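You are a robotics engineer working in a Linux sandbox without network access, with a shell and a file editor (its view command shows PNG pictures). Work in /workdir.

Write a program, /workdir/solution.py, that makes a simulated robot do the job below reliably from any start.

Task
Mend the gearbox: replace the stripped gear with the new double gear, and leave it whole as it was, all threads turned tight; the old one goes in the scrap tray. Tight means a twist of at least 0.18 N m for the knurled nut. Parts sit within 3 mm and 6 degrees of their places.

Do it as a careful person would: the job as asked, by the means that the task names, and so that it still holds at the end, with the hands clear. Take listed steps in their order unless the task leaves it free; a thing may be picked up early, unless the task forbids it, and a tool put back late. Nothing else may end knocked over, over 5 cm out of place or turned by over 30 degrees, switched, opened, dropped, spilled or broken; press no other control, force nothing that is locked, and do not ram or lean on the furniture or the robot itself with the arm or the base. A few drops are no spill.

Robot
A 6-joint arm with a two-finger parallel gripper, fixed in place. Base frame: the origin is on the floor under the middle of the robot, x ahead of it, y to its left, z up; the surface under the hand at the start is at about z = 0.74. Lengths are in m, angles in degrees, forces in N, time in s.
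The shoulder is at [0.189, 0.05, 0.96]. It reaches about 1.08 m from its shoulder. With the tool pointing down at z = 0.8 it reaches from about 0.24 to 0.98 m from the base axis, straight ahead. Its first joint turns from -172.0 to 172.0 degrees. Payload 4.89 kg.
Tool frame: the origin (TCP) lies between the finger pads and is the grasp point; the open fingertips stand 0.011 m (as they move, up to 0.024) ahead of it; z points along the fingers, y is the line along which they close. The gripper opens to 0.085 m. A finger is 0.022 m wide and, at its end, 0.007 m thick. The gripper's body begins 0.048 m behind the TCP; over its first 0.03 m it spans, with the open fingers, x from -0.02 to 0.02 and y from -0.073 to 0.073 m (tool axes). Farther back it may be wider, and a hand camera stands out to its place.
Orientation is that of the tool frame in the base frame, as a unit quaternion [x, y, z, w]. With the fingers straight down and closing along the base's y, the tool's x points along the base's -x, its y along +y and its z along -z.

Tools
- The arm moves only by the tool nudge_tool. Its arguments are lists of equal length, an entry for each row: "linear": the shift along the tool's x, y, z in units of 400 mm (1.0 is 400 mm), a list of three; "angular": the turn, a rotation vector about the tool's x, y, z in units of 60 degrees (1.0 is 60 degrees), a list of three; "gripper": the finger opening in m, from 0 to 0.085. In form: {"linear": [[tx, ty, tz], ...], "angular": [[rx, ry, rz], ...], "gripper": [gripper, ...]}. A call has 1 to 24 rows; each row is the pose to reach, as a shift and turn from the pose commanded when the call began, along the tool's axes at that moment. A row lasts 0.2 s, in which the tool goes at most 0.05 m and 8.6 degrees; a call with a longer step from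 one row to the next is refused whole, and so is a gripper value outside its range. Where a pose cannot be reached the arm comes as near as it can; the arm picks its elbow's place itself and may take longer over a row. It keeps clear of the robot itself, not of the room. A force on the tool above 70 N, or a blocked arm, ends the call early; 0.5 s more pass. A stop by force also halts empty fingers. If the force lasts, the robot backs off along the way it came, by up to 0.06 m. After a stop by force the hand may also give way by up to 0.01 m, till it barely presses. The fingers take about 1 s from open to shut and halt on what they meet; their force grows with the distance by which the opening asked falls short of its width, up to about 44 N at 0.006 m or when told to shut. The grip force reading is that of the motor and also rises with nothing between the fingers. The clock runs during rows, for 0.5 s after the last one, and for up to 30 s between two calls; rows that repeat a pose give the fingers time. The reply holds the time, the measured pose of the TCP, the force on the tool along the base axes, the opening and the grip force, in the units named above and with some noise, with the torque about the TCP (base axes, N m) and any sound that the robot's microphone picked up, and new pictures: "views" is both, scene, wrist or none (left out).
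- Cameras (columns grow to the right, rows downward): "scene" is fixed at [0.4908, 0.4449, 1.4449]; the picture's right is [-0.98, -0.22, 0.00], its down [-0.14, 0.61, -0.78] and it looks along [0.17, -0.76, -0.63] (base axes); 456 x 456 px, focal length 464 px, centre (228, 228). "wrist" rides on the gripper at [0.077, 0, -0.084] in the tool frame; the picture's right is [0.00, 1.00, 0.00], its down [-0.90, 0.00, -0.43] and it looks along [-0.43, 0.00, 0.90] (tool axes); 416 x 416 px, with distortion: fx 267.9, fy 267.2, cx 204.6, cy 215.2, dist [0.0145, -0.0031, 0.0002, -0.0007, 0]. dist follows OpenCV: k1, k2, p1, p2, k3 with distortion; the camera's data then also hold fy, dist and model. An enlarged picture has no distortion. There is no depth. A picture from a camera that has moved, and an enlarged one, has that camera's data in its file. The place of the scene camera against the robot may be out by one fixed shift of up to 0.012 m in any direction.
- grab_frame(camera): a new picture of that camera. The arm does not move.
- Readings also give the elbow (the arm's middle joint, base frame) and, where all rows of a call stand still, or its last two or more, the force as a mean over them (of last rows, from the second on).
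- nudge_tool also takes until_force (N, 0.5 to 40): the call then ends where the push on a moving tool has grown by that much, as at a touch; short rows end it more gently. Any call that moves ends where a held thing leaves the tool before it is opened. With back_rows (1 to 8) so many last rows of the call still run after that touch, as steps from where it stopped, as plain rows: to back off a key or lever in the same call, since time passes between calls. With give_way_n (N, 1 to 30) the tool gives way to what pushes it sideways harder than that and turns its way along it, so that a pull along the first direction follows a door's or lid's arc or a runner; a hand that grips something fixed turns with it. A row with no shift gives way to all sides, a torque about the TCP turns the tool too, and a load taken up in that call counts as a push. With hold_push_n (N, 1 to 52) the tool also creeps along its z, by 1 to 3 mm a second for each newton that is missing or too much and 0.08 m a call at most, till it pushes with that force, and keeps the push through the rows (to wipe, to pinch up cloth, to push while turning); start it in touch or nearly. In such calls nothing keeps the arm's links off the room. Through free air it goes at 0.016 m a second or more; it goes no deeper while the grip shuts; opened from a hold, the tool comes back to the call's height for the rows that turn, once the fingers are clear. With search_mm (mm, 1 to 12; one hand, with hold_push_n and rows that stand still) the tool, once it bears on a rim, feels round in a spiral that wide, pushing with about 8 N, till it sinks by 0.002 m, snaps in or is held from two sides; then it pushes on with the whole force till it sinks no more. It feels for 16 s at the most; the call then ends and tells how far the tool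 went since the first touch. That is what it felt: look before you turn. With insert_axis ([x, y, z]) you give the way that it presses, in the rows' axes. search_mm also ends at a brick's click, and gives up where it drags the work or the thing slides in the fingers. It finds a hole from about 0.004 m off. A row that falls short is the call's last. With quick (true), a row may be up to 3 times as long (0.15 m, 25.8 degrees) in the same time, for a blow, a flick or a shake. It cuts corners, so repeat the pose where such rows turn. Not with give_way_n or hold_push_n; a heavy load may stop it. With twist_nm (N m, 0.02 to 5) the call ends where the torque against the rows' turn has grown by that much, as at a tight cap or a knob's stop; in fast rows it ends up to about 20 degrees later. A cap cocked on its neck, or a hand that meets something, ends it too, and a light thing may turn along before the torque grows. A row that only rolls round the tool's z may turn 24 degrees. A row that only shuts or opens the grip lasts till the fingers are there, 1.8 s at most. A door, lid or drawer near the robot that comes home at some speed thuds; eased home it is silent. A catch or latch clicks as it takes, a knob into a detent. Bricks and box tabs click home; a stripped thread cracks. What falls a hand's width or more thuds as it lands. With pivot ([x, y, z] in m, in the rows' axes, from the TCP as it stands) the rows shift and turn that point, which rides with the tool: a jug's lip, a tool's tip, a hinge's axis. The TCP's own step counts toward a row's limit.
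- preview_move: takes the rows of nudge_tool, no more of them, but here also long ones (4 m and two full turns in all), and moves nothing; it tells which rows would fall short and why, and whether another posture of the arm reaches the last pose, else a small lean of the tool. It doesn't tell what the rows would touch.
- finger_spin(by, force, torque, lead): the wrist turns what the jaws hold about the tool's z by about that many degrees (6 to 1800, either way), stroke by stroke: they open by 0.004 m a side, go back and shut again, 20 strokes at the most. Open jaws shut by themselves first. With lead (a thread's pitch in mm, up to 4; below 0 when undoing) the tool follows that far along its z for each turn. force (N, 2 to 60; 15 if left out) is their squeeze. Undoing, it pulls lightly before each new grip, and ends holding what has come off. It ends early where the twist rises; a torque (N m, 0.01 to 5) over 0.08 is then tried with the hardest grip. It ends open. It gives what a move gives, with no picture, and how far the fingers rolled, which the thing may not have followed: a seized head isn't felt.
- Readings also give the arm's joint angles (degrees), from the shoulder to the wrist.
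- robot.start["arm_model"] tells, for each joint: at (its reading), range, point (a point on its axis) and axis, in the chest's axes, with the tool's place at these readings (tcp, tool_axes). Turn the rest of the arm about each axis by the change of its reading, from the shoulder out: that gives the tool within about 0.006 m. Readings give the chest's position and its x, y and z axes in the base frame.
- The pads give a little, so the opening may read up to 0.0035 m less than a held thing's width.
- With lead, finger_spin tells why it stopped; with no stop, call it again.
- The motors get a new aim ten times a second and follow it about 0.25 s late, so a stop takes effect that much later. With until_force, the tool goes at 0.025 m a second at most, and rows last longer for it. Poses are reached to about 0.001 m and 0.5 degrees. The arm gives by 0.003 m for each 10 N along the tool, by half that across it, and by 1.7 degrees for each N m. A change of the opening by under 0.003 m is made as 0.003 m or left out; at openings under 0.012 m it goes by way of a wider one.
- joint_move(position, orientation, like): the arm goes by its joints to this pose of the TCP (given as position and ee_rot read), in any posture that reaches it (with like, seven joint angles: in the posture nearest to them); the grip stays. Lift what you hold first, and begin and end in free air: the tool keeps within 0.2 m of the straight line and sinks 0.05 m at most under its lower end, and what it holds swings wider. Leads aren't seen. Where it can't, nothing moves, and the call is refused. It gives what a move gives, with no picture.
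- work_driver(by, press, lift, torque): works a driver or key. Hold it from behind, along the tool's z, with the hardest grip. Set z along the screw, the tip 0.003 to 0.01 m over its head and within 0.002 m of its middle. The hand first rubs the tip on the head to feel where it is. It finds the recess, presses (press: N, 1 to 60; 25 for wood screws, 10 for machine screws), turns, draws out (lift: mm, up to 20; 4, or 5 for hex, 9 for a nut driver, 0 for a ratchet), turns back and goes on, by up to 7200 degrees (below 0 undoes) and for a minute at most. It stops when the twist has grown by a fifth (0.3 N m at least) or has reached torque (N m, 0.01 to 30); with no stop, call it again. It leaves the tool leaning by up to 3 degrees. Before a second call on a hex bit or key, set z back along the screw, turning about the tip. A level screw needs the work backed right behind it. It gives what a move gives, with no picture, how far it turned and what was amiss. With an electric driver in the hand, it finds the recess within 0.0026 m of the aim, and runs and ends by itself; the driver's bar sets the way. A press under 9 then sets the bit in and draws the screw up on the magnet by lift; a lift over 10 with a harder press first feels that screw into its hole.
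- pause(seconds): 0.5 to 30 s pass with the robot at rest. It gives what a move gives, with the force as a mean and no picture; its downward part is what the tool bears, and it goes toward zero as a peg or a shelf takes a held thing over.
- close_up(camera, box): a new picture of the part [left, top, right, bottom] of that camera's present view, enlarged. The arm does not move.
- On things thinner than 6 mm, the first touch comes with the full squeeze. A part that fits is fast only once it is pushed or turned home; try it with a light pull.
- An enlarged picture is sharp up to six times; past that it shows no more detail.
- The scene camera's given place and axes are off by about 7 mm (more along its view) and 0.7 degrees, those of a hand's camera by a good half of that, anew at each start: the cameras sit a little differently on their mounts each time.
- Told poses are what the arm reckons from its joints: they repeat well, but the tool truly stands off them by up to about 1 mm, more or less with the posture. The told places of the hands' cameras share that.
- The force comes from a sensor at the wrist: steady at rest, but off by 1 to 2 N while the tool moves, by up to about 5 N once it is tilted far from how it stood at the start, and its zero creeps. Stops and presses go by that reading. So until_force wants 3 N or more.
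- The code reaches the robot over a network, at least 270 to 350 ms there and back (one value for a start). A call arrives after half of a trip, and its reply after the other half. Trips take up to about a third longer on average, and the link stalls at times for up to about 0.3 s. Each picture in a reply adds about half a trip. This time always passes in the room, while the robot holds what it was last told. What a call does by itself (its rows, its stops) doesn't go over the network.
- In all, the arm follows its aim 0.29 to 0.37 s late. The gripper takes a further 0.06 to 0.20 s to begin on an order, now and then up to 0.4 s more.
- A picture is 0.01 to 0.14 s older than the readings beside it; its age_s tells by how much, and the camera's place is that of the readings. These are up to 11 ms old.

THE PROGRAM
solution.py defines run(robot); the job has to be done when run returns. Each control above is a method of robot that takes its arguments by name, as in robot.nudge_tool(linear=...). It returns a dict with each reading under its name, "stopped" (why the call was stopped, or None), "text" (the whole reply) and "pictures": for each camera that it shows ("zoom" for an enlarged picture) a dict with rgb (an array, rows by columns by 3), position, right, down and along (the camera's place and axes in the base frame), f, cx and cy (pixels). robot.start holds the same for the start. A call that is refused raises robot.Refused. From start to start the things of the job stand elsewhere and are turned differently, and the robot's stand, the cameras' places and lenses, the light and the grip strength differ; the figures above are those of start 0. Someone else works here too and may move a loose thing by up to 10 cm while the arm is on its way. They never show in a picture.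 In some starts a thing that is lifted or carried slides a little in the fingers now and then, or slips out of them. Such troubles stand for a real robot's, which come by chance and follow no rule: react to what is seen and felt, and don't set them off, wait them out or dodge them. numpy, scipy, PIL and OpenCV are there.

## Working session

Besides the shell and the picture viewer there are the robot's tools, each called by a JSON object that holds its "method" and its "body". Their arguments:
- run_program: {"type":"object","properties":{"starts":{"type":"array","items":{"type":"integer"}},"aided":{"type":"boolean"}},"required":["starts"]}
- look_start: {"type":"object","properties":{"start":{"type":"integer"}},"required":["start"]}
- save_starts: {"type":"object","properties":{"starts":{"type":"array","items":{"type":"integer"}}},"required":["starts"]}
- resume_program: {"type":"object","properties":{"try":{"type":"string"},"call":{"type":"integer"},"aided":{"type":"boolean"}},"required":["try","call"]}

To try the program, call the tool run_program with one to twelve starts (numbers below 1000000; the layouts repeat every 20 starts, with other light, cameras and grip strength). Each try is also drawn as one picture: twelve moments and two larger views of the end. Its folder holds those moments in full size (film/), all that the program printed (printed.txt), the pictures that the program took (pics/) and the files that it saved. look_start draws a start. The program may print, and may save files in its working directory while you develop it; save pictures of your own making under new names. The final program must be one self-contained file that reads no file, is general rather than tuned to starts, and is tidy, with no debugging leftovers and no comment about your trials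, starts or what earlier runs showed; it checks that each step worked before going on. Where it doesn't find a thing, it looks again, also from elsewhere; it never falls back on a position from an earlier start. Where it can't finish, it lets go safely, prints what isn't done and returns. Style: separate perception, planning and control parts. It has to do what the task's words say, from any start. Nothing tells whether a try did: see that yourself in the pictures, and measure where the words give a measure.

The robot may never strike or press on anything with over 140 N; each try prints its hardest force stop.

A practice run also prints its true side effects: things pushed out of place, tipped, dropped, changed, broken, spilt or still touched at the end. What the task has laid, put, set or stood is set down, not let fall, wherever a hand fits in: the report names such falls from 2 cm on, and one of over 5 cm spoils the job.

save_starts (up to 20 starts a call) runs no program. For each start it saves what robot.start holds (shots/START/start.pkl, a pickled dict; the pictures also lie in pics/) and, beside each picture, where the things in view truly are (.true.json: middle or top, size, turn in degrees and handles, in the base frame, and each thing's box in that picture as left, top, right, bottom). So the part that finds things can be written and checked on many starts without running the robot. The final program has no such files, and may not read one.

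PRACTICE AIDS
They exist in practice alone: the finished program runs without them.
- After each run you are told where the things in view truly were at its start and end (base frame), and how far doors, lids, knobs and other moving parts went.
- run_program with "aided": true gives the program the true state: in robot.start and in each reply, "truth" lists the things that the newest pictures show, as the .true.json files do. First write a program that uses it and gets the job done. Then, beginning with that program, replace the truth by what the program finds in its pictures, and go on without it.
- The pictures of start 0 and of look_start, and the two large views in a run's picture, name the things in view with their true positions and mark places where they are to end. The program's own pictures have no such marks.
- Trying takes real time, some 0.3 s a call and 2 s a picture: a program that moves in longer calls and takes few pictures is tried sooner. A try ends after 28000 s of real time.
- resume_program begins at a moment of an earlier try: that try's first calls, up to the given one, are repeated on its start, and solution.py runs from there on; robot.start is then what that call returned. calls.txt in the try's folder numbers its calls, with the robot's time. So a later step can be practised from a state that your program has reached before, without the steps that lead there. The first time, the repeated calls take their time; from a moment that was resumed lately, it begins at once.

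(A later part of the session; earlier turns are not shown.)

```bash
cd /workdir && cat src/d_control.py
```

```text
# ======================================================================================
# Control
# ======================================================================================

MOST_ROWS = 24      # in one call


class Dropped(Setback):
    """The held part has left the fingers."""


class Arm:
    """Moves the tool to poses in the base frame, keeping track of the pose last commanded."""

    def __init__(self, robot, reach):
        self.robot, self.reach = robot, reach
        self.read(robot.start)
        self.resync()
        self.grip = min(self.opening, FULL_OPENING)
        self.held_width = None

    def read(self, reply):
        self.pose = Pose(reply["position"], Rotation.from_quat(reply["ee_rot"]))
        self.opening = reply["opening"]
        self.stopped = reply["stopped"] or ""

    def resync(self):
        self.aim, self.readings = self.pose, 1

    def send(self, poses, **options):
        """One call of rows. After a free move, the measured pose refines the commanded one."""
        steps = [self.aim.inv() * pose for pose in poses]
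        self.read(self.robot.nudge_tool(
            linear=[(step.p / 0.4).tolist() for step in steps],
            angular=[(step.rot.as_rotvec() / (60 * DEG)).tolist() for step in steps],
            gripper=[float(self.grip)] * len(steps), **options))
        self.aim = poses[-1]
        short = not self.pose.is_near(self.aim, 4 * MM, 2.5 * DEG)
        if self.stopped or short or set(options) - {"until_force"}:
            self.resync()
        else:
            self.readings += 1
            self.aim = self.aim.varied(self.aim.change_to(self.pose) / min(self.readings, 5))
        if self.held_width and (self.opening < self.held_width - 4.5 * MM or "left the tool" in self.stopped):
            self.held_width = None
            raise Dropped("the part has left the fingers")
        return not self.stopped and not short

    def line(self, target, step):
        """The rows, of at most `step`, that go straight to a pose."""
        change = self.aim.change_to(target)
        count = int(np.ceil(max(np.linalg.norm(change[:3]) / step, np.linalg.norm(change[3:]) / (8 * DEG), 1)))
        return [self.aim.varied(change * (row + 1) / count) for row in range(count)]

    def travel(self, target, step):
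        """Goes straight to a pose; tells whether it got there."""
        poses = self.line(target, step) + [target]
        return all(self.send(poses[row:row + MOST_ROWS]) for row in range(0, len(poses), MOST_ROWS))

    def move(self, target):
        """A move through free air, turning the way that the wrist's range allows."""
        twists = self.reach.twist(self.aim), self.reach.twist(target)
        legs = [target]
        if abs(twists[1] - twists[0]) > 150 * DEG:
            half = Pose((self.aim.p + target.p) / 2, target.rot)
            legs.insert(0, half.turned(np.mean(twists) - self.reach.twist(half)))
        step = 20 * MM if self.held_width else 40 * MM
        for leg in legs:
            if not self.travel(leg, step) and (self.stopped or not self.travel(leg, step / 2)):
                raise Setback(f"the arm did not get where it was sent ({self.stopped or 'out of reach'})")

    def feel(self, target, step=2 * MM, force=4.0, **options):
        """Goes slowly towards a pose, in one call; tells whether it met something on the way."""
        step = max(step, np.linalg.norm(target.p - self.aim.p) / (MOST_ROWS - 0.5))
        return not self.send(self.line(target, step), until_force=force, **options)

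    def search(self):
        """Presses lightly and feels round for the hole."""
        self.send([self.aim] * 3, hold_push_n=8, search_mm=4)

    def twirl(self, axis, angle, push=True):
        """Turns the hand about an upright axis, pressing down lightly if asked."""
        count = int(np.ceil(abs(angle) / (8 * DEG)))
        poses = [level(axis, angle * (row + 1) / count) * Pose(-axis) * self.aim for row in range(count)]
        self.send(poses, **({"hold_push_n": 3, "give_way_n": 3} if push else {}))

    def set_fingers(self, opening):
        self.held_width = None
        if abs(opening - self.opening) > 1.5 * MM or opening != self.grip:
            self.grip = opening
            self.send([self.aim] * 3)

    def close_on(self, width):
        """Shuts the fingers; tells whether they hold something about that wide."""
        self.set_fingers(0.0)
        if -3.5 * MM < self.opening - width < 2.5 * MM:
            self.held_width = width
        return self.held_width is not None

    def spin(self, turns, torque, width):
        """Turns a nut stroke by stroke, following its thread; gives the turns made."""
        reply = self.robot.finger_spin(by=360 * turns, force=30, torque=torque,
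                                       lead=float(np.copysign(THREAD_PITCH_MM, turns)))
        self.read(reply)
        self.resync()
        holding = abs(self.opening - width) < 3 * MM
        self.held_width, self.grip = (width, 0.0) if holding else (None, min(self.opening, FULL_OPENING))
        return abs(reply["fingers rolled"]) / 360


class Eyes:
    """Takes pictures with the hand camera and the scene camera."""

    def __init__(self, robot, arm):
        self.robot, self.arm = robot, arm
        self.lens = robot.start["pictures"]["wrist"]
        self.camera = arm.pose.inv() * told_camera(self.lens)       # in the tool frame
        self.mount, self.gains = Pose(), np.ones(3)

    def scene(self):
        size = self.robot.start["pictures"]["scene"]["rgb"].shape[0]
        return Picture(self.robot.close_up(camera="scene", box=[0, 0, size, size])["pictures"]["zoom"])

    def look(self, points=None):
        """A picture from the hand camera, enlarged on the points if there are any."""
        size = self.lens["rgb"].shape[0]
        left, top, side = 0, 0, size
        if points is not None:
            local = (self.arm.pose * self.camera * self.mount).inv().apply(points)
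            pixels = local[:, :2] / np.maximum(local[:, 2:], 0.02) * self.lens["f"]
            pixels = np.clip(pixels + [self.lens["cx"], self.lens["cy"]], 0, size)
            side = int(np.clip(np.ptp(pixels, axis=0).max(), size / 5, size))
            corner = (pixels.min(axis=0) + pixels.max(axis=0) - side) / 2
            left, top = (int(c) for c in np.clip(corner, 0, size - side))
        shot = self.robot.close_up(camera="wrist", box=[left, top, left + side, top + side])
        hand = [self.arm.pose.apply(solid) for solid in hand_solids(self.arm.opening)]
        return Picture(shot["pictures"]["zoom"], self.mount, hand, self.gains)
```

```bash
cd /workdir && sed -n 1,260p src/e_job.py
```

```text
# ======================================================================================
# The job
# ======================================================================================

TRIES = 12                  # attempts at one step
TIGHTENING_TORQUE = 0.3     # N m


class Job:
    """Works through the steps. Before each attempt at one it takes stock of where everything is,
    and a step counts as done only when that shows it."""

    def __init__(self, robot):
        reach = Reach(robot.start)
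        self.refused = robot.Refused
        self.arm = Arm(robot, reach)
        self.eyes = Eyes(robot, self.arm)
        self.bench = bench = Bench()
        self.planner = Planner(bench, reach, self.eyes.camera)
        self.hold = None            # the part in the hand
        self.close_view = None      # the latest picture of the gearbox
        self.measured = self.stock_taken = False

        def off(name, part):
            return f"take off {name}", lambda: not bench.at_gearbox(part), lambda: self.take_off(part)

        def on(name, part):
            return f"fit {name}", lambda: part.seated, lambda: self.put_on(part)

        self.steps = [
            off("the first nut", bench.nuts[0]),
            off("the second nut", bench.nuts[1]),
            off("the bridge", bench.bridge),
            off("the output gear", bench.output),
            ("put the stripped gear in the scrap tray", self.is_scrapped, self.scrap),
            on("the new gear", bench.new),
            on("the output gear", bench.output),
            on("the bridge", bench.bridge),
            on("and tighten the first nut", bench.nuts[1]),
            on("and tighten the second nut", bench.nuts[0]),
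            ("leave the stripped gear in the scrap tray", self.is_scrapped, self.scrap),
        ]

    def work(self):
        while self.steps:
            name, done, attempt = self.steps[0]
            self.persist(done, attempt)
            print(f"Done: {name}.")
            self.steps.pop(0)

    def persist(self, done, attempt):
        for tries_left in reversed(range(TRIES + 1)):
            try:
                if not self.stock_taken:
                    self.take_stock()
                if done():
                    return
                if tries_left:
                    self.stock_taken = False
                    attempt()
            except (Setback, self.refused, np.linalg.LinAlgError) as setback:
                print(f"Setback: {setback}.")
        raise Trouble("too many attempts have failed")

    def withdraw(self):
        """Sets down whatever is held, and takes the hand up and away."""
        arm = self.arm
        with contextlib.suppress(Trouble, self.refused):
            self.empty_hand()
        with contextlib.suppress(Trouble, self.refused):
            if arm.held_width:
                arm.feel(arm.aim.at_height(self.bench.board_z), 3 * MM)
                self.let_go(arm.opening)
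        with contextlib.suppress(Trouble, self.refused):
            arm.move(self.planner.within_reach(arm.aim.at_height(max(arm.aim.p[2], self.bench.safe_z + 0.12))))

    # ---- getting about

    def go(self, target, opening=None):
        """Moves to a pose over everything on the board, and feels its way down to it.
        The fingers change their opening only once the hand is up."""
        arm = self.arm
        *waypoints, last = self.planner.route(arm.aim, target, self.hold)
        for pose in waypoints:
            if not pose.is_near(arm.aim, 3 * MM, 2 * DEG):
                arm.move(pose)
        arm.grip = opening or arm.grip
        arm.move(last)
        if opening:
            arm.set_fingers(opening)
        if not last.is_near(target, 0.5 * MM, 1 * DEG) and arm.feel(target, 5 * MM, 8.0):
            arm.move(last)
            raise Setback("something is in the way")

    def look_from(self, view, points=None):
        self.go(view, FULL_OPENING)
        return self.eyes.look(points)

    # ---- finding out where things are

    def take_stock(self):
        self.empty_hand()
        if not self.measured:
            self.measure()
        self.sight_gearbox()
        bench, picture = self.bench, self.survey()
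        for part in bench.parts:
            if part.pose and not part.seated and not self.is_there(part, picture):
                part.lose(part.pose.p, tumbled=False)
        for part in bench.parts:
            if part.pose is None:
                self.find(part)
        bench.fixtures = bench.fixtures or find_fixtures(picture, bench.board, bench.things())
        self.stock_taken = True

    def survey(self):
        """Looks at the whole board, for the tray and the bare places."""
        bench = self.bench
        for view in self.planner.board_views():
            picture = self.look_from(view)
            if bench.bare is None:
                board, whole = find_board(picture, bench.board_z)
                bench.place_board(board if whole else bench.board)
            bench.bare = bench.plan.lay(picture, TEAL.mask(picture)) > 0.8
            bench.tray = find_tray(picture, bench.board, bench.tray)
            if bench.tray:
                return picture
        raise Trouble("the scrap tray is not to be seen")

    def find_board(self):
        """Finds the board with the scene camera, or else by looking round, and sets the colours by it."""
        bench, planner = self.bench, self.planner
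        board, _ = find_board(self.eyes.scene(), bench.board_z)
        for azimuth in np.array([-40, -10, 20, 50, -70]) * DEG:
            target = planner.reach.base * [1, 1, 0] + 0.65 * heading(azimuth) + UP * bench.board_z
            view = None if board else planner.overview(target, azimuth + np.pi, 0.45)
            if view:
                board, _ = find_board(self.look_from(view), bench.board_z)
        for _ in range(4 if board else 0):
            bench.place_board(board)
            for view in itertools.islice(planner.board_views(), 1):
                picture = self.look_from(view)
                seen, whole = find_board(picture, bench.board_z)
                board = seen or board
                if whole:
                    bench.place_board(board)
                    self.eyes.gains *= white_balance(picture, board)
                    return
        raise Trouble("the project board is not to be seen")

    def find_gearbox(self):
        bench = self.bench
        for view in self.planner.board_views():
            picture = self.look_from(view)
            frame = find_gearbox(picture, bench.board)
            if frame and self.measured:
                frame = level(frame.p, bench.frame.yaw + wrap(frame.yaw - bench.frame.yaw, np.pi))
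            elif frame:
                frame = face_output_gear(picture, frame)
            if frame:
                return bench.place_gearbox(frame)
        raise Trouble("the gearbox is not to be seen")

    def measure(self):
        """Calibrates the hand camera on the gearbox's plate, whose height it feels by a touch on the bridge."""
        bench, arm, planner = self.bench, self.arm, self.planner
        self.find_board()
        self.find_gearbox()
        around = PLATE_SHAPE.surroundings(bench.frame, 18 * MM)
        pictures = [self.look_from(view, around) for view in planner.calibration_views()]
        if len(pictures) < 3:
            raise Trouble("the gearbox is out of reach")
        _, frame, agreement = calibrate(pictures, bench.frame)
        if agreement < 0.6:
            raise Setback("the pictures of the gearbox do not agree")
        top = frame.apply([-35 * MM, 0, BRIDGE_SEAT[2] + BRIDGE_SHAPE.height])
        touch = backed_off(hand_pose(top, planner.working_yaw), fingertip(SHUT))
        self.go(touch.raised(22 * MM), SHUT)
        met = arm.feel(touch.raised(-10 * MM), 1.5 * MM, 3.0)
        rise = arm.pose.p[2] - touch.p[2]
        arm.move(touch.raised(35 * MM))
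        if not met or abs(rise) > 7 * MM:
            raise Setback("the bridge is not where it was seen")
        bench.board_z += rise
        bench.place_board(bench.board)
        self.eyes.mount, frame, _ = calibrate(pictures, frame.raised(rise))
        bench.place_gearbox(frame)
        self.sight_gearbox()
        if not frame.is_near(bench.frame, 3 * MM, 2 * DEG):
            raise Setback("the gearbox has been moved")
        self.measured = True

    def sight_gearbox(self):
        """Measures the gearbox's pose from close by; if it is not plainly there, seeks it first."""
        bench = self.bench
        for least in (0.85, GOOD_FIT):
            view = self.planner.gearbox_view()
            if view is None:
                raise Trouble("the gearbox is out of reach")
            self.close_view = self.look_from(view, PLATE_SHAPE.surroundings(bench.frame, 12 * MM))
            frame, agreement = fit(self.close_view, PLATE_SHAPE, METAL, bench.frame, 10 * MM,
                                   hidden_by=gearbox_works(bench.frame))
            if agreement > least:
                return bench.place_gearbox(frame)
            self.find_gearbox()
        raise Setback("the gearbox could not be measured")

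    def evidence(self, part, picture):
        bench = self.bench
        return evidence(picture, part.colour, bench.board, bench.things(part), bench.board_z + 12 * MM)

    def is_there(self, part, picture):
        return shows(picture, self.evidence(part, picture), part.shape, part.pose)

    def is_home(self, part):
        """Whether the picture of the gearbox shows a gear or the bridge on its seat."""
        seat = self.bench.seat(part)
        above = [solid for _, solid in self.bench.things(part) if solid[:, 2].max() > seat.p[2] + 4 * MM]
        colour = ANY_SHADE if part.colour is METAL else part.colour
        pose, agreement = fit(self.close_view, part.shape, colour, seat, 4 * MM, hidden_by=above, holes=False)
        return agreement > (GOOD_FIT if colour is ANY_SHADE else 0.4) and apart(pose.p, seat.p) < 2.2 * MM

    def small_teeth(self):
        """The direction of a tooth of the double gear's small wheel, in the gearbox."""
        return tooth_phase(self.close_view, BRIGHT, self.bench.frame.apply(DOUBLE_SEAT + UP * DOUBLE_SHAPE.height))

    def find(self, part):
        """Looks for a part on its seat, flat on the board, and any way up anywhere."""
        bench, last = self.bench, part.last_place
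        near_gearbox = last is not None and beyond(bench.frame, PLATE_SIZE, last) < 30 * MM
        if near_gearbox and part not in bench.nuts and self.is_home(part):
            return part.rest(bench.seat(part), seated=True)
        tried = []
        for view in self.planner.board_views():
            picture = self.look_from(view)
            signs = self.evidence(part, picture)
            flat = [pose for pose in find_footprints(picture, part.shape, signs > 0, bench.board_z, bench.board.p, 0.36)
                    if beyond(bench.board, BOARD_SIZE, pose.p) < 0 < beyond(bench.frame, PLATE_SIZE, pose.p)]
            if flat and not part.tumbled:
                return part.rest(flat[0])
            blobs = bench.likely_places(picture, find_blobs(picture, signs, part.shape, bench.board_z), last)
            points = [pose.p + UP * part.shape.waist for pose in flat]
            points += [blob for blob in blobs if all(apart(blob, point) > 15 * MM for point in points)]
            points.sort(key=lambda point: sum(apart(point, other) < 15 * MM for other in tried))
            for point in points[:3] + ([last * [1, 1, 0] + UP * bench.plate_z] if near_gearbox else []):
                tried.append(point)
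                if self.inspect(part, point):
                    return
        raise Trouble(f"the {part.name} is not to be seen")

    def inspect(self, part, point):
        """Looks at a point from several sides; tells whether that showed how the part lies there."""
        bench = self.bench
        around = stretch(circle(part.shape.radius + 25 * MM), -15 * MM, 25 * MM) + point
        pictures = [self.look_from(view, around) for view in self.planner.inspection_views(point)]
        pose = len(pictures) > 1 and locate(pictures, part.shape, part.colour, bench.board, bench.things(part), point)
        if not pose or bench.buries(pose.apply(UP * part.shape.waist)):
            return False
```

```bash
cd /workdir && sed -n 260,510p src/e_job.py
```

```text
            return False
        bench.settle(part, pose)
        return True

    def check_grip(self):
        """Measures how the part sits in the fingers; tells whether the picture showed that well."""
        hold, tool = self.hold, self.arm.pose
        guess, shape, colour = tool * hold.pose, hold.part.shape, hold.part.colour
        if colour is METAL and beyond(self.bench.frame, PLATE_SIZE, guess.p) < 0:
            colour = ANY_SHADE
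        picture = self.eyes.look(shape.surroundings(guess, 8 * MM))
        pose = measure_held(picture, shape, colour, guess, tool.rot.apply([0, 1, 0]))
        if pose:
            hold.pose = tool.inv() * pose
        return bool(pose)

    # ---- taking hold and letting go

    def pick_up(self, part):
        """Takes a part from where it is and lifts it; a nut on a stud is unscrewed for that."""
        arm = self.arm
        tool, hold = self.aim_at(part)
        if arm.feel(tool, 3 * MM, 5.0):
            part.shunned.append(tool.yaw)
            arm.move(backed_off(tool, HOVER))
            raise Setback(f"the fingers met something at the {part.name}")
        pose, threaded = part.pose, self.bench.on_stud(part)
        part.lose(pose.p, tumbled=part.seated)
        if not (self.unscrew(hold.grip.width) if threaded else arm.close_on(hold.grip.width)):
            part.tumbled = True
            self.let_go(hold.grip.width)
            raise Setback(f"the {part.name} did not come into the grip")
        if not threaded:
            hold.pose = arm.pose.inv() * pose
            hold.pose.p[1] = hold.pose.p[1] - hold.pose.apply(UP * hold.grip.low)[1]
        self.hold = hold
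        self.lift()

    def aim_at(self, part):
        """Plans a grasp and goes to just short of it; a part that lies flat is measured from there."""
        if part.seated and part.shape is DOUBLE_SHAPE:
            part.pose = level(part.pose.p, self.small_teeth())
        hover = None
        while True:
            grasp = self.planner.grasp(part, self.arm.aim)
            if grasp is None:
                self.shove(part)
                raise Setback(f"the {part.name} lay where the hand could not grip it")
            measured = hover is not None
            hover = backed_off(grasp[0], HOVER)
            self.go(hover, grasp[1].grip.width + JAW_ROOM)
            if measured or not self.bench.lies_flat(part):
                return grasp
            picture = self.eyes.look(part.shape.surroundings(part.pose, 20 * MM))
            pose = measure_flat(picture, part.shape, part.colour, part.pose.p)
            if pose is None:
                there = self.is_there(part, picture)
                if there and part.tumbled:
                    grasp[1].doubtful = True
                    return grasp
                part.lose(part.pose.p, tumbled=there)
                raise Setback(f"the {part.name} does not lie as it did")
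            part.pose = pose

    def shove(self, part):
        """Pushes a part gently out of a tight place, if there is a way to."""
        arm, stroke = self.arm, self.planner.shove(part)
        part.lose(part.pose.p, tumbled=True)
        if stroke:
            start, end = stroke
            part.shunned.append(start.yaw)
            self.go(start, SHUT)
            arm.feel(end, 4 * MM, 10.0)
            part.lose(part.last_place + arm.aim.p - start.p, tumbled=True)
            arm.move(arm.aim.shifted(5 * MM * (start.p - end.p) / apart(start.p, end.p)))

    def unscrew(self, width):
        """Undoes the nut between the fingers; tells whether it has come off and is held."""
        for _ in range(NUT_TURNS):
            self.arm.spin(-2, 1.0, width)
            if "come off" in self.arm.stopped or "nothing" in self.arm.stopped:
                return self.arm.held_width is not None
        return False

    def lift(self):
        """Raises the held part clear of the pins, without lifting the gearbox with it."""
        arm, bench, hold = self.arm, self.bench, self.hold
        corners = hold.corners(arm.aim)
        z = arm.aim.p[2] + 25 * MM
        if beyond(bench.frame, PLATE_SIZE, corners).min() < 0:
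            z = arm.aim.p[2] + bench.plate_z + STUD_TOP + 6 * MM - corners[:, 2].min()
        for _ in range(4):
            if arm.aim.p[2] > z - 1 * MM or not arm.feel(arm.aim.at_height(z), 2.5 * MM, 7.0, give_way_n=3):
                return
        hold.part.lose(corners.mean(axis=0), tumbled=True)
        self.let_go(hold.grip.width)
        raise Setback(f"the {hold.part.name} sticks")

    def let_go(self, width):
        self.hold = None
        self.arm.set_fingers(min(width + JAW_ROOM, FULL_OPENING))
        self.arm.move(backed_off(self.arm.aim, HOVER))

    def set_down(self, tool):
        """Lowers the held part till it touches, and lets go if that is at about the tool pose given."""
        arm, bench, hold = self.arm, self.bench, self.hold
        self.go(tool.raised(40 * MM))
        met = arm.feel(tool.raised(12 * MM), 4 * MM) or arm.feel(tool.raised(-9 * MM), 1.5 * MM)
        pose = arm.pose * hold.pose
        if not met or arm.pose.p[2] - tool.p[2] > 7 * MM:
            bench.bare &= np.linalg.norm(bench.plan.points[..., :2] - pose.p[:2], axis=-1) > 30 * MM
            arm.move(tool.raised(40 * MM))
            raise Setback(f"the {hold.part.name} found no level place")
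        if pose.tilt > 10 * DEG or (hold.part.tumbled and not hold.square):
            hold.part.lose(pose.p, tumbled=True)
        else:
            hold.part.rest(level(pose.p, pose.yaw))
            hold.part.pose = hold.part.pose.at_height(bench.floor(hold.part))
        self.let_go(hold.grip.width)

    def empty_hand(self):
        """Sets the held part down on bare board, or takes note that it has slipped out."""
        if self.hold and not self.arm.held_width:
            self.hold.part.lose((self.arm.pose * self.hold.pose).p, tumbled=True)
            self.hold = None
        if self.hold:
            tool = self.planner.parking(self.hold, self.arm.aim)
            if tool is None:
                raise Trouble(f"there is no free place for the {self.hold.part.name}")
            self.set_down(tool)

    # ---- taking apart

    def take_off(self, part):
        self.pick_up(part)
        self.empty_hand()

    def scrap(self):
        self.pick_up(self.bench.old)
        if not self.hold.square:
            return self.empty_hand()
        tool = self.planner.tray_place(self.hold)
        if tool is None:
            raise Trouble("the scrap tray is out of reach")
        self.set_down(tool)

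    def is_scrapped(self):
        """Whether the stripped gear is in the tray: set down there, unless it can no longer be gripped."""
        old = self.bench.old
        return self.bench.in_tray(old) and not (old.tumbled and self.planner.grasp(old, self.arm.aim))

    # ---- putting together

    def put_on(self, part):
        """Picks a part up and fits it. One that is not held squarely is set down for a new grip."""
        bench = self.bench
        mate_phase = None
        if part is bench.new:
            mate_phase = tooth_phase(self.close_view, BRASS, bench.frame.apply(PINION_TOP))
        elif part is bench.output:
            mate_phase = self.small_teeth()
        self.pick_up(part)
        if self.hold.square and self.check_grip() and self.hold.square:
            self.go(self.planner.seating(self.hold, mate_phase).raised(part.entry + 9 * MM))
            self.check_grip()
            if self.hold.square:
                fasten = self.screw_on if part in bench.nuts else self.slide_on
                return fasten(part, self.planner.seating(self.hold, mate_phase))
        self.empty_hand()

    def slide_on(self, part, tool):
        """Lowers the held part over its pin and onto its seat."""
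        arm = self.arm
        self.go(tool.raised(part.entry + 8 * MM))
        gap = np.inf
        for attempt in range(8):
            met = arm.feel(arm.aim.at_height(tool.p[2] - 9 * MM), 1.5 * MM, 7.0, give_way_n=2)
            gap, before = arm.pose.p[2] - tool.p[2], gap
            if not met or gap > part.entry + 3 * MM:
                break
            if gap < 3.5 * MM:
                if before - gap > 0.7 * MM and attempt < 7:
                    continue
                part.lose(self.bench.seat(part).p, tumbled=True)
                return self.let_go(self.hold.grip.width)
            if before - gap > 1 * MM:
                continue
            if gap > part.entry - 3 * MM or part.shape.oblong:
                arm.search()
            else:
                arm.move(arm.aim.raised(2.5 * MM))
                arm.twirl(self.bench.seat(part).p, 0.35 * BIG_PITCH, push=False)
        self.lift()
        raise Setback(f"the {part.name} does not go down on its seat")

    def screw_on(self, nut, tool):
        """Starts the held nut on its stud; once a light pull shows that its thread has caught, turns it tight."""
        arm = self.arm
        self.go(tool.raised(nut.entry + 6 * MM))
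        for attempt in range(4):
            met = arm.feel(arm.aim.at_height(tool.p[2] + nut.entry - 7 * MM), 1 * MM, 4.0, give_way_n=2)
            gap = arm.pose.p[2] - tool.p[2]
            if not met or gap > nut.entry + 4 * MM:
                break
            if gap > nut.entry or attempt % 2:
                arm.search()
            axis = (arm.pose * self.hold.pose).p
            arm.twirl(axis, -100 * DEG)
            if arm.feel(arm.aim.raised(4 * MM), 1 * MM, 3.5):
                return self.tighten(nut, axis)
            arm.twirl(axis, 100 * DEG, push=False)
        self.lift()
        raise Setback("the nut's thread does not catch")

    def tighten(self, nut, axis):
        """Runs a started nut down its thread. It is tight if it takes the torque at the thread's end."""
        arm, seat, grip = self.arm, self.bench.seat(nut), self.hold.grip
        self.hold = None
        nut.lose(seat.p, tumbled=True)
        arm.set_fingers(grip.width + JAW_ROOM)
        turns, ending = 0.0, ""
        for _ in range(NUT_TURNS):
            tips = seat.p[2] + max(NUT_TURNS - turns, 0) * THREAD_PITCH_MM * MM + grip.tips
            arm.move(backed_off(hand_pose([*axis[:2], tips], arm.aim.yaw), fingertip(grip.width)))
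            turns += arm.spin(2, TIGHTENING_TORQUE, grip.width)
            axis, ending = arm.pose.p, arm.stopped
            if "torque asked for" in ending or "nothing" in ending:
                break
        tight = "torque asked for" in ending and turns > NUT_TURNS - 1.5
        if tight:
            nut.rest(seat, seated=True)
        self.let_go(grip.width)
        if not tight:
            raise Setback("the nut did not run down its thread")


def run(robot):
    job = Job(robot)
    try:
        job.work()
    except Trouble as trouble:
        print(f"Stopped: {trouble}. Not done: " + "; ".join(name for name, _, _ in job.steps) + ".")
    finally:
        job.withdraw()
```

```bash
cd /workdir && cat dev/tl.py dev/sl.py dev/lib.py dev/tail.py dev/torture.py dev/t13.py dev/lg.sh dev/ed.py; ls runs | sed 's/_start.*//' | uniq -c; df -h /workdir | tail -1
```

```text
"""tl.py BATCHGLOB [shape] : redo all locates and compare with truth"""
exec(open('/workdir/dev/lib.py').read())
import glob,re
from multiprocessing import Pool
NAMES={'BLACK':'knurled nut','GREEN':'double gear','ORANGE':'stripped','BLUE':'output gear','METAL':'bearing bridge'}
items=[]
for run in sorted(glob.glob('/workdir/runs/'+sys.argv[1])):
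    try: L=open(run+'/log.txt').read().split('\n')
    except FileNotFoundError: continue
    T=[]
    for l in L:
        m=re.match(r'\s+TRUE (.*?) \(([-0-9., ]+)\) (\S+) (\S+)',l)
        if m: T.append((m.group(1),np.array(eval(m.group(2))),m.group(3),m.group(4)))
        m=re.match(r'\s+loc(\d+) #\d+ (\w+)',l)
        if m and (len(sys.argv)<3 or sys.argv[2] in m.group(2)): items.append((run,int(m.group(1)),T[-40:]))
def one(a):
    run,i,T=a; L=loadloc(f'{run}/loc{i:03d}.pkl'); name=NAMES[[k for k in NAMES if globals()[k] is L[2]][0]]
    T=[t for t in T if name in t[0] and (name!='double gear' or 'stripped' not in t[0])]
    near=[t for t in T if apart(t[1],L[5])<0.04]; t=near[-1] if near else None
    t0=time.time(); new=locate(*L[:6]); out='%s:%d %s'%(run[14:],i,name[:7])
    if t: out+=' true z%.0f tilt %s'%(t[1][2]*1e3,t[3])
    for p in (L[6],new):
        out+=' | '+('None' if p is None else ('%s'%((p.apply(UP*L[1].height/2)-t[1])*1e3).round(1) if t else 'NO TRUTH')+' tilt %.0f'%(p.tilt/DEG))
    return out+' %.1fs'%(time.time()-t0)
if __name__=='__main__':
    for r in Pool(2).imap(one,items): print(r)
"""sl.py run:loc ... -> dev/m.png (pictures and evidence); 'redo' as first arg recomputes"""
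exec(open('/workdir/dev/lib.py').read())
ims=[]; redo=sys.argv[1]=='redo'
for a in sys.argv[1+redo:]:
    run,i=a.split(':'); L=loadloc(f'/workdir/runs/{run}/loc{int(i):03d}.pkl')
    pose=locate(*L[:6]) if redo else L[6]; print(a,L[5]*1e3,pose and show(pose),pose and pose.apply(UP*L[1].height/2)*1e3,pose and pose.tilt/DEG)
    x,y=locims(*L[:6],pose); ims+=x+y
sheet(ims,4 if len(ims)<=16 else 8,sz=330 if len(ims)<=16 else 200)
import json,sys,time
exec(open('/workdir/src/a_model.py').read()+open('/workdir/src/b_see.py').read())
np.set_printoptions(precision=2,suppress=True,linewidth=200)
def load(path):
    d=json.load(open(path[:-4]+'.json')); d['rgb']=cv2.imread(path)[...,::-1].copy(); return d
CAM=Pose([.077,0,-.0845],Rotation.from_matrix(np.array([[0,1,0],[-.9026,0,-.4305],[-.4305,0,.9026]]).T))
def pic(path,mount=Pose(),opening=.085):
    s=load(path); tool=told_camera(s)*CAM.inv(); p=Picture(s,mount,[tool.apply(h) for h in hand_solids(opening)]); p.tool=tool; return p
def overlay(p,shape,pose,hid=(),k=2):
    im=p.rgb.copy(); im[~p.clear]=im[~p.clear]*.7+[70,0,70]; im=cv2.resize(im,None,fx=k,fy=k,interpolation=cv2.INTER_CUBIC).clip(0,255).astype(np.uint8)
    for e,c in zip(visible_edges(p,shape,pose,hid),[(255,0,0),(255,255,0)]):
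        for u in p.project(pose.apply(e[:,:3])): cv2.circle(im,tuple(np.rint((u+.5)*k-.5).astype(int)),1,c,-1)
    return im[...,::-1]
def sheet(ims,n,path='/workdir/dev/m.png',sz=None):
    ims=[cv2.resize(i,(sz,sz),interpolation=cv2.INTER_AREA) if sz else i for i in ims]
    while len(ims)%n: ims.append(np.zeros_like(ims[0]))
    cv2.imwrite(path,np.vstack([np.hstack(ims[i:i+n]) for i in range(0,len(ims),n)]))
def show(pose,ref=Pose()):
    q=ref.inv()*pose; z=q.rot.apply(UP); return '%s yaw %.2f tilt %s'%(q.p*1e3,q.yaw/DEG,z[:2]/DEG)
import pickle
def loadfit(path):
    d=pickle.load(open(path,'rb')); p=Picture.__new__(Picture); p.rgb=d['rgb'].astype(np.float32)
    p.hsv=cv2.cvtColor(cv2.GaussianBlur(p.rgb,(0,0),0.7)/255,cv2.COLOR_RGB2HSV); p.focal=d['f']; p.centre=d['c']; p.told=Pose(*d['told']); p.camera=Pose(*d['cam']); p.clear=d['clear']
    p.tool=Pose(*d['tool']); p.opening=d['opening']; p.shape=globals()[d['shape']]; p.colour=globals()[d['colour']]; p.guess=Pose(*d['guess']); p.pose=Pose(*d['pose']); p.q=d['q']; p.plays=d['plays']; p.board_z=d['board_z']; p.name=d['shape']
    return p
def mkpic(d):
    p=Picture.__new__(Picture); p.rgb=d['rgb'].astype(np.float32)
    p.hsv=cv2.cvtColor(cv2.GaussianBlur(p.rgb,(0,0),0.7)/255,cv2.COLOR_RGB2HSV); p.focal=d['f']; p.centre=d['c']; p.told=Pose(*d['told']); p.camera=Pose(*d['cam']); p.clear=d['clear']; return p
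def up(p): return None if p is None else Pose(p[0], Rotation.from_quat(p[1]))
def loadloc(path):
    d=pickle.load(open(path,'rb')); G=globals()
    return [mkpic(p) for p in d['pictures']],G[d['shape']],G[d['colour']],up(d['board']),[(G['GREY' if c=='METAL' and s[:,2].max()<up(d['board']).p[2]+.0101 and s[:,2].max()>up(d['board']).p[2]+.0099 else c],s) for c,s in d['things']],d['near'],up(d['pose'])
def locims(pics,shape,colour,board,things,near,pose):
    a,b=[],[]
    for p in pics:
        im=p.rgb.clip(0,255).astype(np.uint8)[...,::-1].copy(); s=evidence(p,colour,board,things,board.p[2]+.012)
        e=np.zeros_like(im)+128; e[s>0]=255; e[s<0]=0
        if pose:
            m=p.draw([pose.apply(x) for x in shape.bulk]).astype(np.uint8)
            for i in (im,e): cv2.drawContours(i,cv2.findContours(m,cv2.RETR_LIST,cv2.CHAIN_APPROX_NONE)[0],-1,(0,0,255),1)
        a.append(im); b.append(e)
    while len(a)<4: a.append(a[0]*0); b.append(a[0]*0)
    return a,b


# ---------------- dev logging (not part of the final program)
import pickle, time as _time, os
import builtins as _b
_LOG = open('log.txt', 'w')
def print(*a):
    _b.print(*a, file=_LOG, flush=True)
    if str(a[0]).startswith(('Stopped', 'Setback', 'TORTURE')): _b.print('#%d' % _S['n'], *a)
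np.set_printoptions(precision=2, suppress=True, linewidth=200)
_S = {'n': 0, 'job': None, 'fits': 0, 'locs': 0, 'T0': _time.time()}
def _show(pose, ref=Pose()):
    if pose is None: return 'None'
    q = ref.inv() * pose; z = q.rot.apply(UP); return '%s yaw %.2f tilt %.1f to %.0f' % (q.p * 1e3, q.yaw / DEG, q.tilt / DEG, np.arctan2(z[1], z[0]) / DEG)
class _Spy:
    def __init__(s, r): s.r = r; s.start = r.start; s.Refused = r.Refused; s.last = r.start; s.seen = {}
    def __getattr__(s, name):
        def call(**k):
            _S['n'] += 1
            r = getattr(s.r, name)(**k)
            if name == 'finger_spin' and 'keys' not in _S: _S['keys'] = 1; print('    keys', {a: b for a, b in r.items() if a not in ('truth', 'text', 'pictures')})
            if 'position' in r:
                s.last = r
                o = {a: b for a, b in k.items() if a not in ('linear', 'angular', 'gripper')}
                extra = [l for l in r['text'].split('\n') if not l.startswith(('t:', 'position', 'ee_rot', 'ft_force', 'mean force', 'torque', 'opening', 'grasp_force', 'joint', 'elbow', 'chest'))]
                ex = ' | '.join(extra).replace("the force on the tool changed by as much as was asked; the commanded pose now lies on the row's line, as far along as the tool got", 'FORCE')
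                P = Pose(r['position'], Rotation.from_quat(r['ee_rot']))
                print('   #%d t%.0f %s %s -> %s yaw%.1f s%.0f F%s Tz%.2f o%.1f %s' % (_S['n'], r['t'], name[:5], o or '', np.array(r['position']) * 1e3, P.yaw / DEG, slant(P) / DEG, np.array(r.get('mean force', r['ft_force'])), r['torque'][2], r['opening'] * 1e3, ex))
            for i, t in enumerate(r.get('truth', [])):
                if any(w in t['name'] for w in ('gear', 'nut', 'bridge', 'tray')) and 'centre' in t and 'board' not in t['name'] and 'leaf' not in t['name']:
                    key = (t['name'], tuple(t['centre']), t.get('yaw'), t.get('tilt'))
                    c = np.array(t['centre']); tp = np.array(s.last.get('position', [0, 0, 0]))
                    if key not in s.seen:
                        s.seen[key] = 1
                        rel = ('rel %s' % (Pose(tp, Rotation.from_quat(s.last['ee_rot'])).inv().apply(c) * 1e3).round(0)) if np.linalg.norm(c - tp) < 0.06 else ''
                        print('      TRUE', *key, rel)
            return r
        return call
def _nm(x): return [n for n, v in globals().items() if v is x][0]
def _pk(p): return None if p is None else (p.p.tolist(), p.rot.as_quat().tolist())
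def _up(p): return None if p is None else Pose(p[0], Rotation.from_quat(p[1]))
def _pic(picture): return dict(rgb=picture.rgb.clip(0, 255).astype(np.uint8), clear=picture.clear, f=picture.focal, c=picture.centre, told=(picture.told.p, picture.told.rot), cam=(picture.camera.p, picture.camera.rot))
_fit = fit
def fit(picture, shape, colour, guess, *a, **k):
    pose, q = _fit(picture, shape, colour, guess, *a, **k)
    nm = _nm(shape); cn = _nm(colour)
    _S['fits'] += 1; j = _S['job']
    print('    fit%d #%d %s %s q%.2f %s | d %s' % (_S['fits'], _S['n'], nm, cn, q, _show(pose), (pose.p - guess.p) * 1e3))
    pickle.dump(dict(_pic(picture), shape=nm, colour=cn, guess=(guess.p, guess.rot), pose=(pose.p, pose.rot), q=q, plays=(a, k), tool=(j.arm.pose.p, j.arm.pose.rot), opening=j.arm.opening, board_z=j.bench.board_z, n=_S['n'], state=_state(j)), open('fit%03d.pkl' % _S['fits'], 'wb'))
    return pose, q
_loc = locate
def locate(pictures, shape, colour, board, things, near):
    t0 = _time.process_time(); pose = _loc(pictures, shape, colour, board, things, near); _S['locs'] += 1
    print('    loc%d #%d %s near %s -> %s mid %s (%.1f s)' % (_S['locs'], _S['n'], _nm(shape), near * 1e3, _show(pose), pose and pose.apply(UP * shape.height / 2) * 1e3, _time.process_time() - t0))
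    pickle.dump(dict(pictures=[_pic(p) for p in pictures], shape=_nm(shape), colour=_nm(colour), board=_pk(board), things=[(_nm(c), s) for c, s in things], near=near, pose=_pk(pose), state=_state(_S['job'])), open('loc%03d.pkl' % _S['locs'], 'wb'))
    return pose
_cal = calibrate
def calibrate(pictures, frame):
    m, f, q = _cal(pictures, frame); print('    calib', len(pictures), m.p * 1e3, m.rot.as_rotvec() / DEG, _show(f), 'q%.2f' % q); return m, f, q
def _state(j):
    b = j.bench
    return dict(left=len(j.steps), n=_S['n'], z=float(b.board_z), gains=j.eyes.gains.tolist(), poses=[_pk(p) for p in (b.board, b.frame, b.tray, j.eyes.mount)], fixtures=[np.round(f, 4).tolist() for f in b.fixtures],
                parts=[(p.seated, _pk(p.pose), None if p.last_place is None else np.array(p.last_place).tolist(), bool(p.tumbled)) for p in b.parts])
def _restore(j, st):
    b = j.bench; b.board_z = st['z']; board, b.frame, b.tray, j.eyes.mount = map(_up, st['poses']); b.place_board(board); j.eyes.gains = np.array(st['gains'])
    b.fixtures = [np.array(f) for f in st['fixtures']]
    for p, (s, q, last, t) in zip(b.parts, st['parts']): p.seated = s; p.pose = _up(q); p.last_place = None if last is None else np.array(last); p.tumbled = t
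    j.steps = j.steps[-st['left']:]; j.measured = True; _S['n'] = st['n']
def _trace(name):
    f = getattr(Job, name)
    def g(self, *a, **k):
        if name == 'sight_gearbox' and self.measured: open('state%03d.txt' % _S['n'], 'w').write(repr(_state(self)))
        print('  >', name, *[getattr(x, 'name', '') for x in a], *(['after', _S['n'], 'real %.0f' % (_time.time() - _S['T0'])] if name == 'sight_gearbox' else [])); r = f(self, *a, **k)
        if name == 'check_grip': print('    held', r, _show(hand_pose([0, 0, 0], 0) * self.hold.pose))
        if name in ('is_home', 'inspect'): print('    =', r)
        if name == 'aim_at': print('    grasp', _show(r[0]), 'slant %.0f' % (slant(r[0]) / DEG), 'w %.0f' % (r[1].grip.width * 1e3), _show(hand_pose([0, 0, 0], 0) * r[1].pose))
        if name == 'take_stock':
            for p in self.bench.parts:
                if not p.seated: print('    stock', p.name, _show(p.pose), 'tumbled' if p.tumbled else '')
        return r
    setattr(Job, name, g)
for _n in [n for n in vars(Job) if callable(getattr(Job, n)) and n not in ('work', 'persist', 'go', 'look_from', 'let_go', 'evidence', 'is_there', 'small_teeth', 'is_scrapped', 'empty_hand') and not n.startswith('_')]: _trace(_n)
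RESUME = START0 = None
STOP = 11
_init = Job.__init__
def _new_init(self, robot):
    _S['job'] = self; _init(self, robot)
    if RESUME: _restore(self, RESUME)
    if STOP < 11: self.steps = self.steps[:STOP - 11]
Job.__init__ = _new_init
_run = run
def run(robot):
    spy = _Spy(robot)
    if START0:
        spy.start = dict(robot.start); spy.start['arm_model'] = START0['arm_model']; spy.start['chest position'] = START0['chest position']; spy.start['chest axes'] = START0['chest axes']
        now = Pose(robot.start['position'], Rotation.from_quat(robot.start['ee_rot'])); cam = now * _up(START0['camera']); m = cam.rot.as_matrix()
        lens = dict(START0['lens'], rgb=np.zeros((416, 416, 3), np.uint8), position=cam.p, right=m[:, 0], down=m[:, 1], along=m[:, 2]); spy.start['pictures'] = {'wrist': lens, 'scene': {'rgb': np.zeros((456, 456, 3), np.uint8)}}
    else:
        d = robot.start; lens = {k: (v.tolist() if hasattr(v, 'tolist') else v) for k, v in d['pictures']['wrist'].items() if k != 'rgb'}
        open('start0.txt', 'w').write(repr(dict(arm_model=d['arm_model'], lens=lens, camera=_pk(Pose(d['position'], Rotation.from_quat(d['ee_rot'])).inv() * told_camera(d['pictures']['wrist'])), **{k: d[k] for k in ('chest position', 'chest axes')})))
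    if START0: open('start0.txt', 'w').write(repr(START0))
    try: _run(spy)
    except Exception:
        import traceback; print(traceback.format_exc()); raise
    _b.print('real', round(_time.time() - _S['T0']), 'calls', _S['n'], 't', spy.last['t'])

# practice harness: lets parts go on purpose
_T = {'left': 4, 'p': 0.11, 'rng': None}
_ga = _Spy.__getattr__
def _ga2(s, name):
    f = _ga(s, name)
    if name != 'nudge_tool': return f
    def call(**k):
        j = _S['job']
        if _T['rng'] is None: _T['rng'] = np.random.default_rng(int(s.start['pictures']['wrist']['rgb'].sum()) + _S['n'])
        rng = _T['rng']; n = len(k['linear'])
        free = not (set(k) - {'linear', 'angular', 'gripper', 'until_force', 'give_way_n'})
        if j.hold and j.arm.held_width and free and n >= 4 and _T['left'] and k['gripper'][0] == 0:
            i = int(rng.integers(1, n - 1)); dz = -k['linear'][i][2] * 0.4
            low = j.hold.corners(j.arm.aim)[:, 2].min() + dz - j.bench.board_z
            down = k['linear'][-1][2] * 0.4 > 0.005
            if low > 0.02 and rng.random() < _T['p'] * (0.3 if down else 1) * (2.2 if j.hold.part is j.bench.bridge else 1):
                _T['left'] -= 1; m = min(n, i + 3); w = min(j.arm.held_width + 0.007, 0.085)
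                k = dict(linear=k['linear'][:m] + [k['linear'][m - 1]] * 2, angular=k['angular'][:m] + [k['angular'][m - 1]] * 2, gripper=[0.0] * i + [w] * (m + 2 - i))
                r = dict(f(**k)); r['stopped'] = 'the held thing left the tool'; j.arm.grip = w
                print('TORTURE drop', j.hold.part.name, 'from %.0f mm' % (low * 1e3), 'rel', (j.bench.frame.inv().apply(r['position'])[:2] * 1e3).round()); return r
        return f(**k)
    return call
_Spy.__getattr__ = _ga2
"""rank of the true blob in saved surveys; t13.py GLOB"""
exec(open('/workdir/dev/pl.py').read())
import re
from multiprocessing import Pool
items=[]
for run in sorted(glob.glob('/workdir/runs/'+sys.argv[1])):
    ids=[int(m) for m in re.findall(r'fit(\d+) #\d+ TRAY_SHAPE',open(run+'/log.txt').read())]
    items+=[f'{run}/fit{i:03d}.pkl' for i in ids[4::4]]
def one(f):
    p=loadfit(f); d=pickle.load(open(f,'rb')); b=bench_of(d['state']); out=[]
    if b.tray is None or any(q.pose is None for q in b.parts): return out
    for q in b.parts:
        if q.seated and q not in b.nuts: continue
        s=evidence(p,q.colour,b.board,b.things(q),b.board_z+12*MM)
        pts=b.likely_places(p,find_blobs(p,s,q.shape,b.board_z),q.pose.p)
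        hit=bool(pts) and apart(pts[0],q.pose.p)<(0.02 if not q.shape.oblong else 0.04)
        fp=[x for x in find_footprints(p,q.shape,s>0,b.board_z,b.board.p,0.36) if beyond(b.board,BOARD_SIZE,x.p)<0<beyond(b.frame,PLATE_SIZE,x.p)] if not q.shape.oblong else []
        fh=[apart(x.p,q.pose.p)<0.012 for x in fp]
        out.append((q.name+(' seated' if q.seated else ''),hit,len(pts)-hit,any(fh),len(fh)-sum(fh),f[14:]))
    return out
if __name__=='__main__':
    R=sum(Pool(2).map(one,items),[])
    for n in sorted({r[0] for r in R}):
        S=[r for r in R if r[0]==n]; print(n,len(S),'hit',sum(r[1] for r in S),'false/pic %.2f max %d'%(np.mean([r[2] for r in S]),max(r[2] for r in S)),'| footprint hit',sum(r[3] for r in S),'false',sum(r[4] for r in S),[r[5] for r in S if not r[1]][:4],[r[5] for r in S if r[4]][:4])
    print(sorted([(r[2],r[0],r[5]) for r in R])[-12:])
#!/bin/bash
# lg.sh run from to
awk -v a=$2 -v b=$3 '/^   #[0-9]+ /{n=substr($1,2)+0} n>=a && n<=b' /workdir/runs/$1/log.txt | grep -v "stock \|PLATE_SH\|TRAY_SH\|> survey\|> sight\|> take_stock\|> pick_up\|> aim_at" | sed "s/{'until_force': \([0-9.]*\)}/u\1/; s/{'until_force': \([0-9.]*\), 'give_way_n': \([0-9]\)}/u\1g\2/; s/ nudge / /; s/ Tz[-0-9.]* / /; s/  */ /g" | cut -c1-${4:-170}
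def sub(p,*pairs):
    p='/workdir/src/'+p+'.py'; s=open(p).read()
    for a,b in zip(pairs[::2],pairs[1::2]):
        assert s.count(a)==1,(p,a,s.count(a)); s=s.replace(a,b)
    open(p,'w').write(s)
      1 002
      1 003
      1 004
      1 005
      1 006
      1 007
      1 008
      3 009
      1 010
      1 011
      1 012
      1 013
     12 014
      4 015
     12 016
     12 017
     12 018
     12 019
      1 020
     12 021
     12 022
      1 023
      1 024
      1 025
     12 026
/dev/vda        252G  7.5G   74G  10% /
```

```bash
cd /workdir && grep -n "loc[0-9]* #\|TORTURE\|Setback\|Stopped" runs/026_start31/log.txt | cut -c1-200 | head -80; grep -n "TRUE knurled" runs/026_start31/log.txt | head -20
```

```text
63:TORTURE drop knurled nut from 89 mm rel [104.  31.]
64:Setback: the part has left the fingers.
80:    loc1 #51 NUT_SHAPE near [ 614.59 -603.92  785.23] -> None mid None (2.0 s)
89:    loc2 #62 NUT_SHAPE near [ 577.62 -415.13  800.23] -> None mid None (2.1 s)
97:    loc3 #71 NUT_SHAPE near [ 771.18 -513.12  760.23] -> [ 769.99 -534.65  746.06] yaw 15.00 tilt 33.0 to 15 mid [ 773.67 -533.66  751.93] (2.1 s)
154:TORTURE drop bearing bridge from 70 mm rel [ 0. -0.]
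155:Setback: the part has left the fingers.
180:TORTURE drop bearing bridge from 75 mm rel [0. 0.]
181:Setback: the part has left the fingers.
212:TORTURE drop bearing bridge from 93 mm rel [ 42. 112.]
213:Setback: the part has left the fingers.
229:    loc4 #128 BRIDGE_SHAPE near [ 648.   -522.    754.23] -> [ 647.44 -522.94  749.67] yaw 90.00 tilt 0.0 to 0 mid [ 647.44 -522.94  753.67] (6.5 s)
465:Setback: the bearing bridge lay where the hand could not grip it.
485:    loc5 #243 BRIDGE_SHAPE near [ 648.   -560.    754.23] -> [ 647.71 -560.38  749.98] yaw 90.00 tilt 1.5 to -0 mid [ 647.81 -560.38  753.98] (8.1 s)
537:    loc6 #276 BRIDGE_SHAPE near [ 526.   -620.    754.23] -> [ 526.03 -619.84  749.85] yaw 150.00 tilt 0.0 to 0 mid [ 526.03 -619.84  753.85] (8.6 s)
666:Setback: the knurled nut did not come into the grip.
684:    loc7 #356 NUT_SHAPE near [ 577.46 -414.88  800.23] -> None mid None (2.6 s)
692:    loc8 #365 NUT_SHAPE near [ 768.87 -516.81  760.23] -> [ 764.97 -548.25  754.72] yaw -175.50 tilt 102.0 to 5 mid [ 771.8  -547.71  753.27] (2.5 s)
706:Setback: the knurled nut did not come into the grip.
724:    loc9 #389 NUT_SHAPE near [ 582.67 -422.39  760.23] -> [ 578.98 -427.76  779.53] yaw -42.00 tilt 6.0 to -42 mid [ 579.52 -428.25  786.49] (2.1 s)
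732:Setback: the knurled nut lay where the hand could not grip it.
747:    loc10 #402 NUT_SHAPE near [ 783.18 -828.75  760.23] -> [ 784.67 -815.01  742.38] yaw -171.00 tilt 72.0 to 9 mid [ 791.24 -813.97  744.55] (1.7 s)
755:Setback: the knurled nut lay where the hand could not grip it.
771:    loc11 #416 NUT_SHAPE near [ 783.22 -595.09  760.23] -> [ 768.82 -566.02  748.34] yaw 9.75 tilt 37.5 to 10 mid [ 773.02 -565.3   753.89] (2.0 s)
785:Setback: the knurled nut did not come into the grip.
800:    loc12 #435 NUT_SHAPE near [ 781.15 -787.57  760.23] -> [ 782.69 -812.35  744.4 ] yaw -172.50 tilt 65.2 to 7 mid [ 788.99 -811.52  747.33] (1.6 s)
808:Setback: the knurled nut lay where the hand could not grip it.
822:    loc13 #447 NUT_SHAPE near [ 783.25 -814.64  760.23] -> [ 784.16 -815.49  741.9 ] yaw -176.25 tilt 75.0 to 4 mid [ 790.91 -815.05  743.71] (1.6 s)
830:Setback: the knurled nut lay where the hand could not grip it.
847:    loc14 #464 NUT_SHAPE near [ 575.79 -414.95  800.23] -> None mid None (2.6 s)
855:    loc15 #473 NUT_SHAPE near [ 766.37 -516.13  760.23] -> [ 781.65 -545.77  748.58] yaw 2.25 tilt 63.0 to -178 mid [ 775.42 -546.01  751.76] (2.4 s)
871:Setback: the knurled nut did not come into the grip.
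888:    loc16 #496 NUT_SHAPE near [ 781.49 -795.99  760.23] -> [ 784.72 -814.85  741.82] yaw -174.00 tilt 72.0 to 6 mid [ 791.34 -814.16  743.99] (1.8 s)
896:Setback: the knurled nut lay where the hand could not grip it.
911:    loc17 #510 NUT_SHAPE near [ 784.84 -600.73  760.23] -> [ 770.01 -572.14  748.2 ] yaw 10.50 tilt 36.0 to 10 mid [ 774.06 -571.39  753.86] (2.3 s)
925:Setback: the knurled nut did not come into the grip.
941:    loc18 #531 NUT_SHAPE near [ 779.54 -578.87  760.23] -> [ 768.12 -550.62  746.98] yaw 8.25 tilt 39.0 to 8 mid [ 772.48 -549.99  752.42] (2.0 s)
955:Setback: the knurled nut did not come into the grip.
973:    loc19 #555 NUT_SHAPE near [ 575.28 -414.7   800.23] -> [ 584.26 -436.76  763.74] yaw 125.25 tilt 3.0 to -55 mid [ 584.47 -437.05  770.73] (2.5 s)
981:    loc20 #564 NUT_SHAPE near [ 767.37 -513.69  760.23] -> [ 781.5  -543.78  749.48] yaw 0.75 tilt 60.0 to -179 mid [ 775.44 -543.86  752.98] (3.0 s)
995:Setback: the knurled nut did not come into the grip.
1012:    loc21 #585 NUT_SHAPE near [ 769.95 -537.65  760.23] -> None mid None (2.2 s)
1020:    loc22 #594 NUT_SHAPE near [ 781.19 -595.9   760.23] -> [ 767.92 -567.35  750.21] yaw 12.00 tilt 41.2 to 12 mid [ 772.44 -566.39  755.47] (2.1 s)
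1024:Stopped: too many attempts have failed. Not done: fit and tighten the second nut; leave the stripped gear in the scrap tray.
7:      TRUE knurled nut (0.585, -0.427, 0.825) -90.0 0 
8:      TRUE knurled nut (0.585, -0.573, 0.825) -90.0 0 
48:      TRUE knurled nut (0.585, -0.573, 0.827) -90.0 0 rel [ 0.  0. 20.]
50:      TRUE knurled nut (0.585, -0.573, 0.829) -91.0 0 rel [ 1. -0. 21.]
52:      TRUE knurled nut (0.585, -0.573, 0.831) -92.0 0 rel [ 0.  0. 21.]
54:      TRUE knurled nut (0.585, -0.573, 0.836) 58.0 3 rel [ 1. -1. 22.]
57:      TRUE knurled nut (0.585, -0.573, 0.837) 58.0 3 rel [ 1. -1. 22.]
60:      TRUE knurled nut (0.585, -0.573, 0.846) 58.0 3 rel [ 1. -0. 21.]
62:      TRUE knurled nut (0.617, -0.588, 0.763) 20.0 90 
110:      TRUE knurled nut (0.585, -0.427, 0.827) -91.0 0 rel [ 0. -0. 21.]
112:      TRUE knurled nut (0.585, -0.427, 0.829) -90.0 0 rel [ 0. -0. 22.]
114:      TRUE knurled nut (0.585, -0.427, 0.831) -90.0 0 rel [ 1. -0. 22.]
116:      TRUE knurled nut (0.585, -0.427, 0.836) 130.0 2 rel [ 0.  0. 22.]
120:      TRUE knurled nut (0.585, -0.427, 0.845) 130.0 2 rel [ 0.  0. 22.]
122:      TRUE knurled nut (0.678, -0.424, 0.845) 31.0 1 rel [-0.  0. 22.]
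124:      TRUE knurled nut (0.678, -0.425, 0.795) 30.0 0 rel [ 0.  0. 22.]
126:      TRUE knurled nut (0.678, -0.425, 0.767) 30.0 0 rel [-0. -0. 22.]
128:      TRUE knurled nut (0.678, -0.425, 0.757) 30.0 0 rel [-0. -0. 22.]
130:      TRUE knurled nut (0.678, -0.425, 0.757) 31.0 0 rel [-0. -0. 22.]
607:      TRUE knurled nut (0.678, -0.425, 0.757) 31.0 1 rel [-1. -0. 20.]
```

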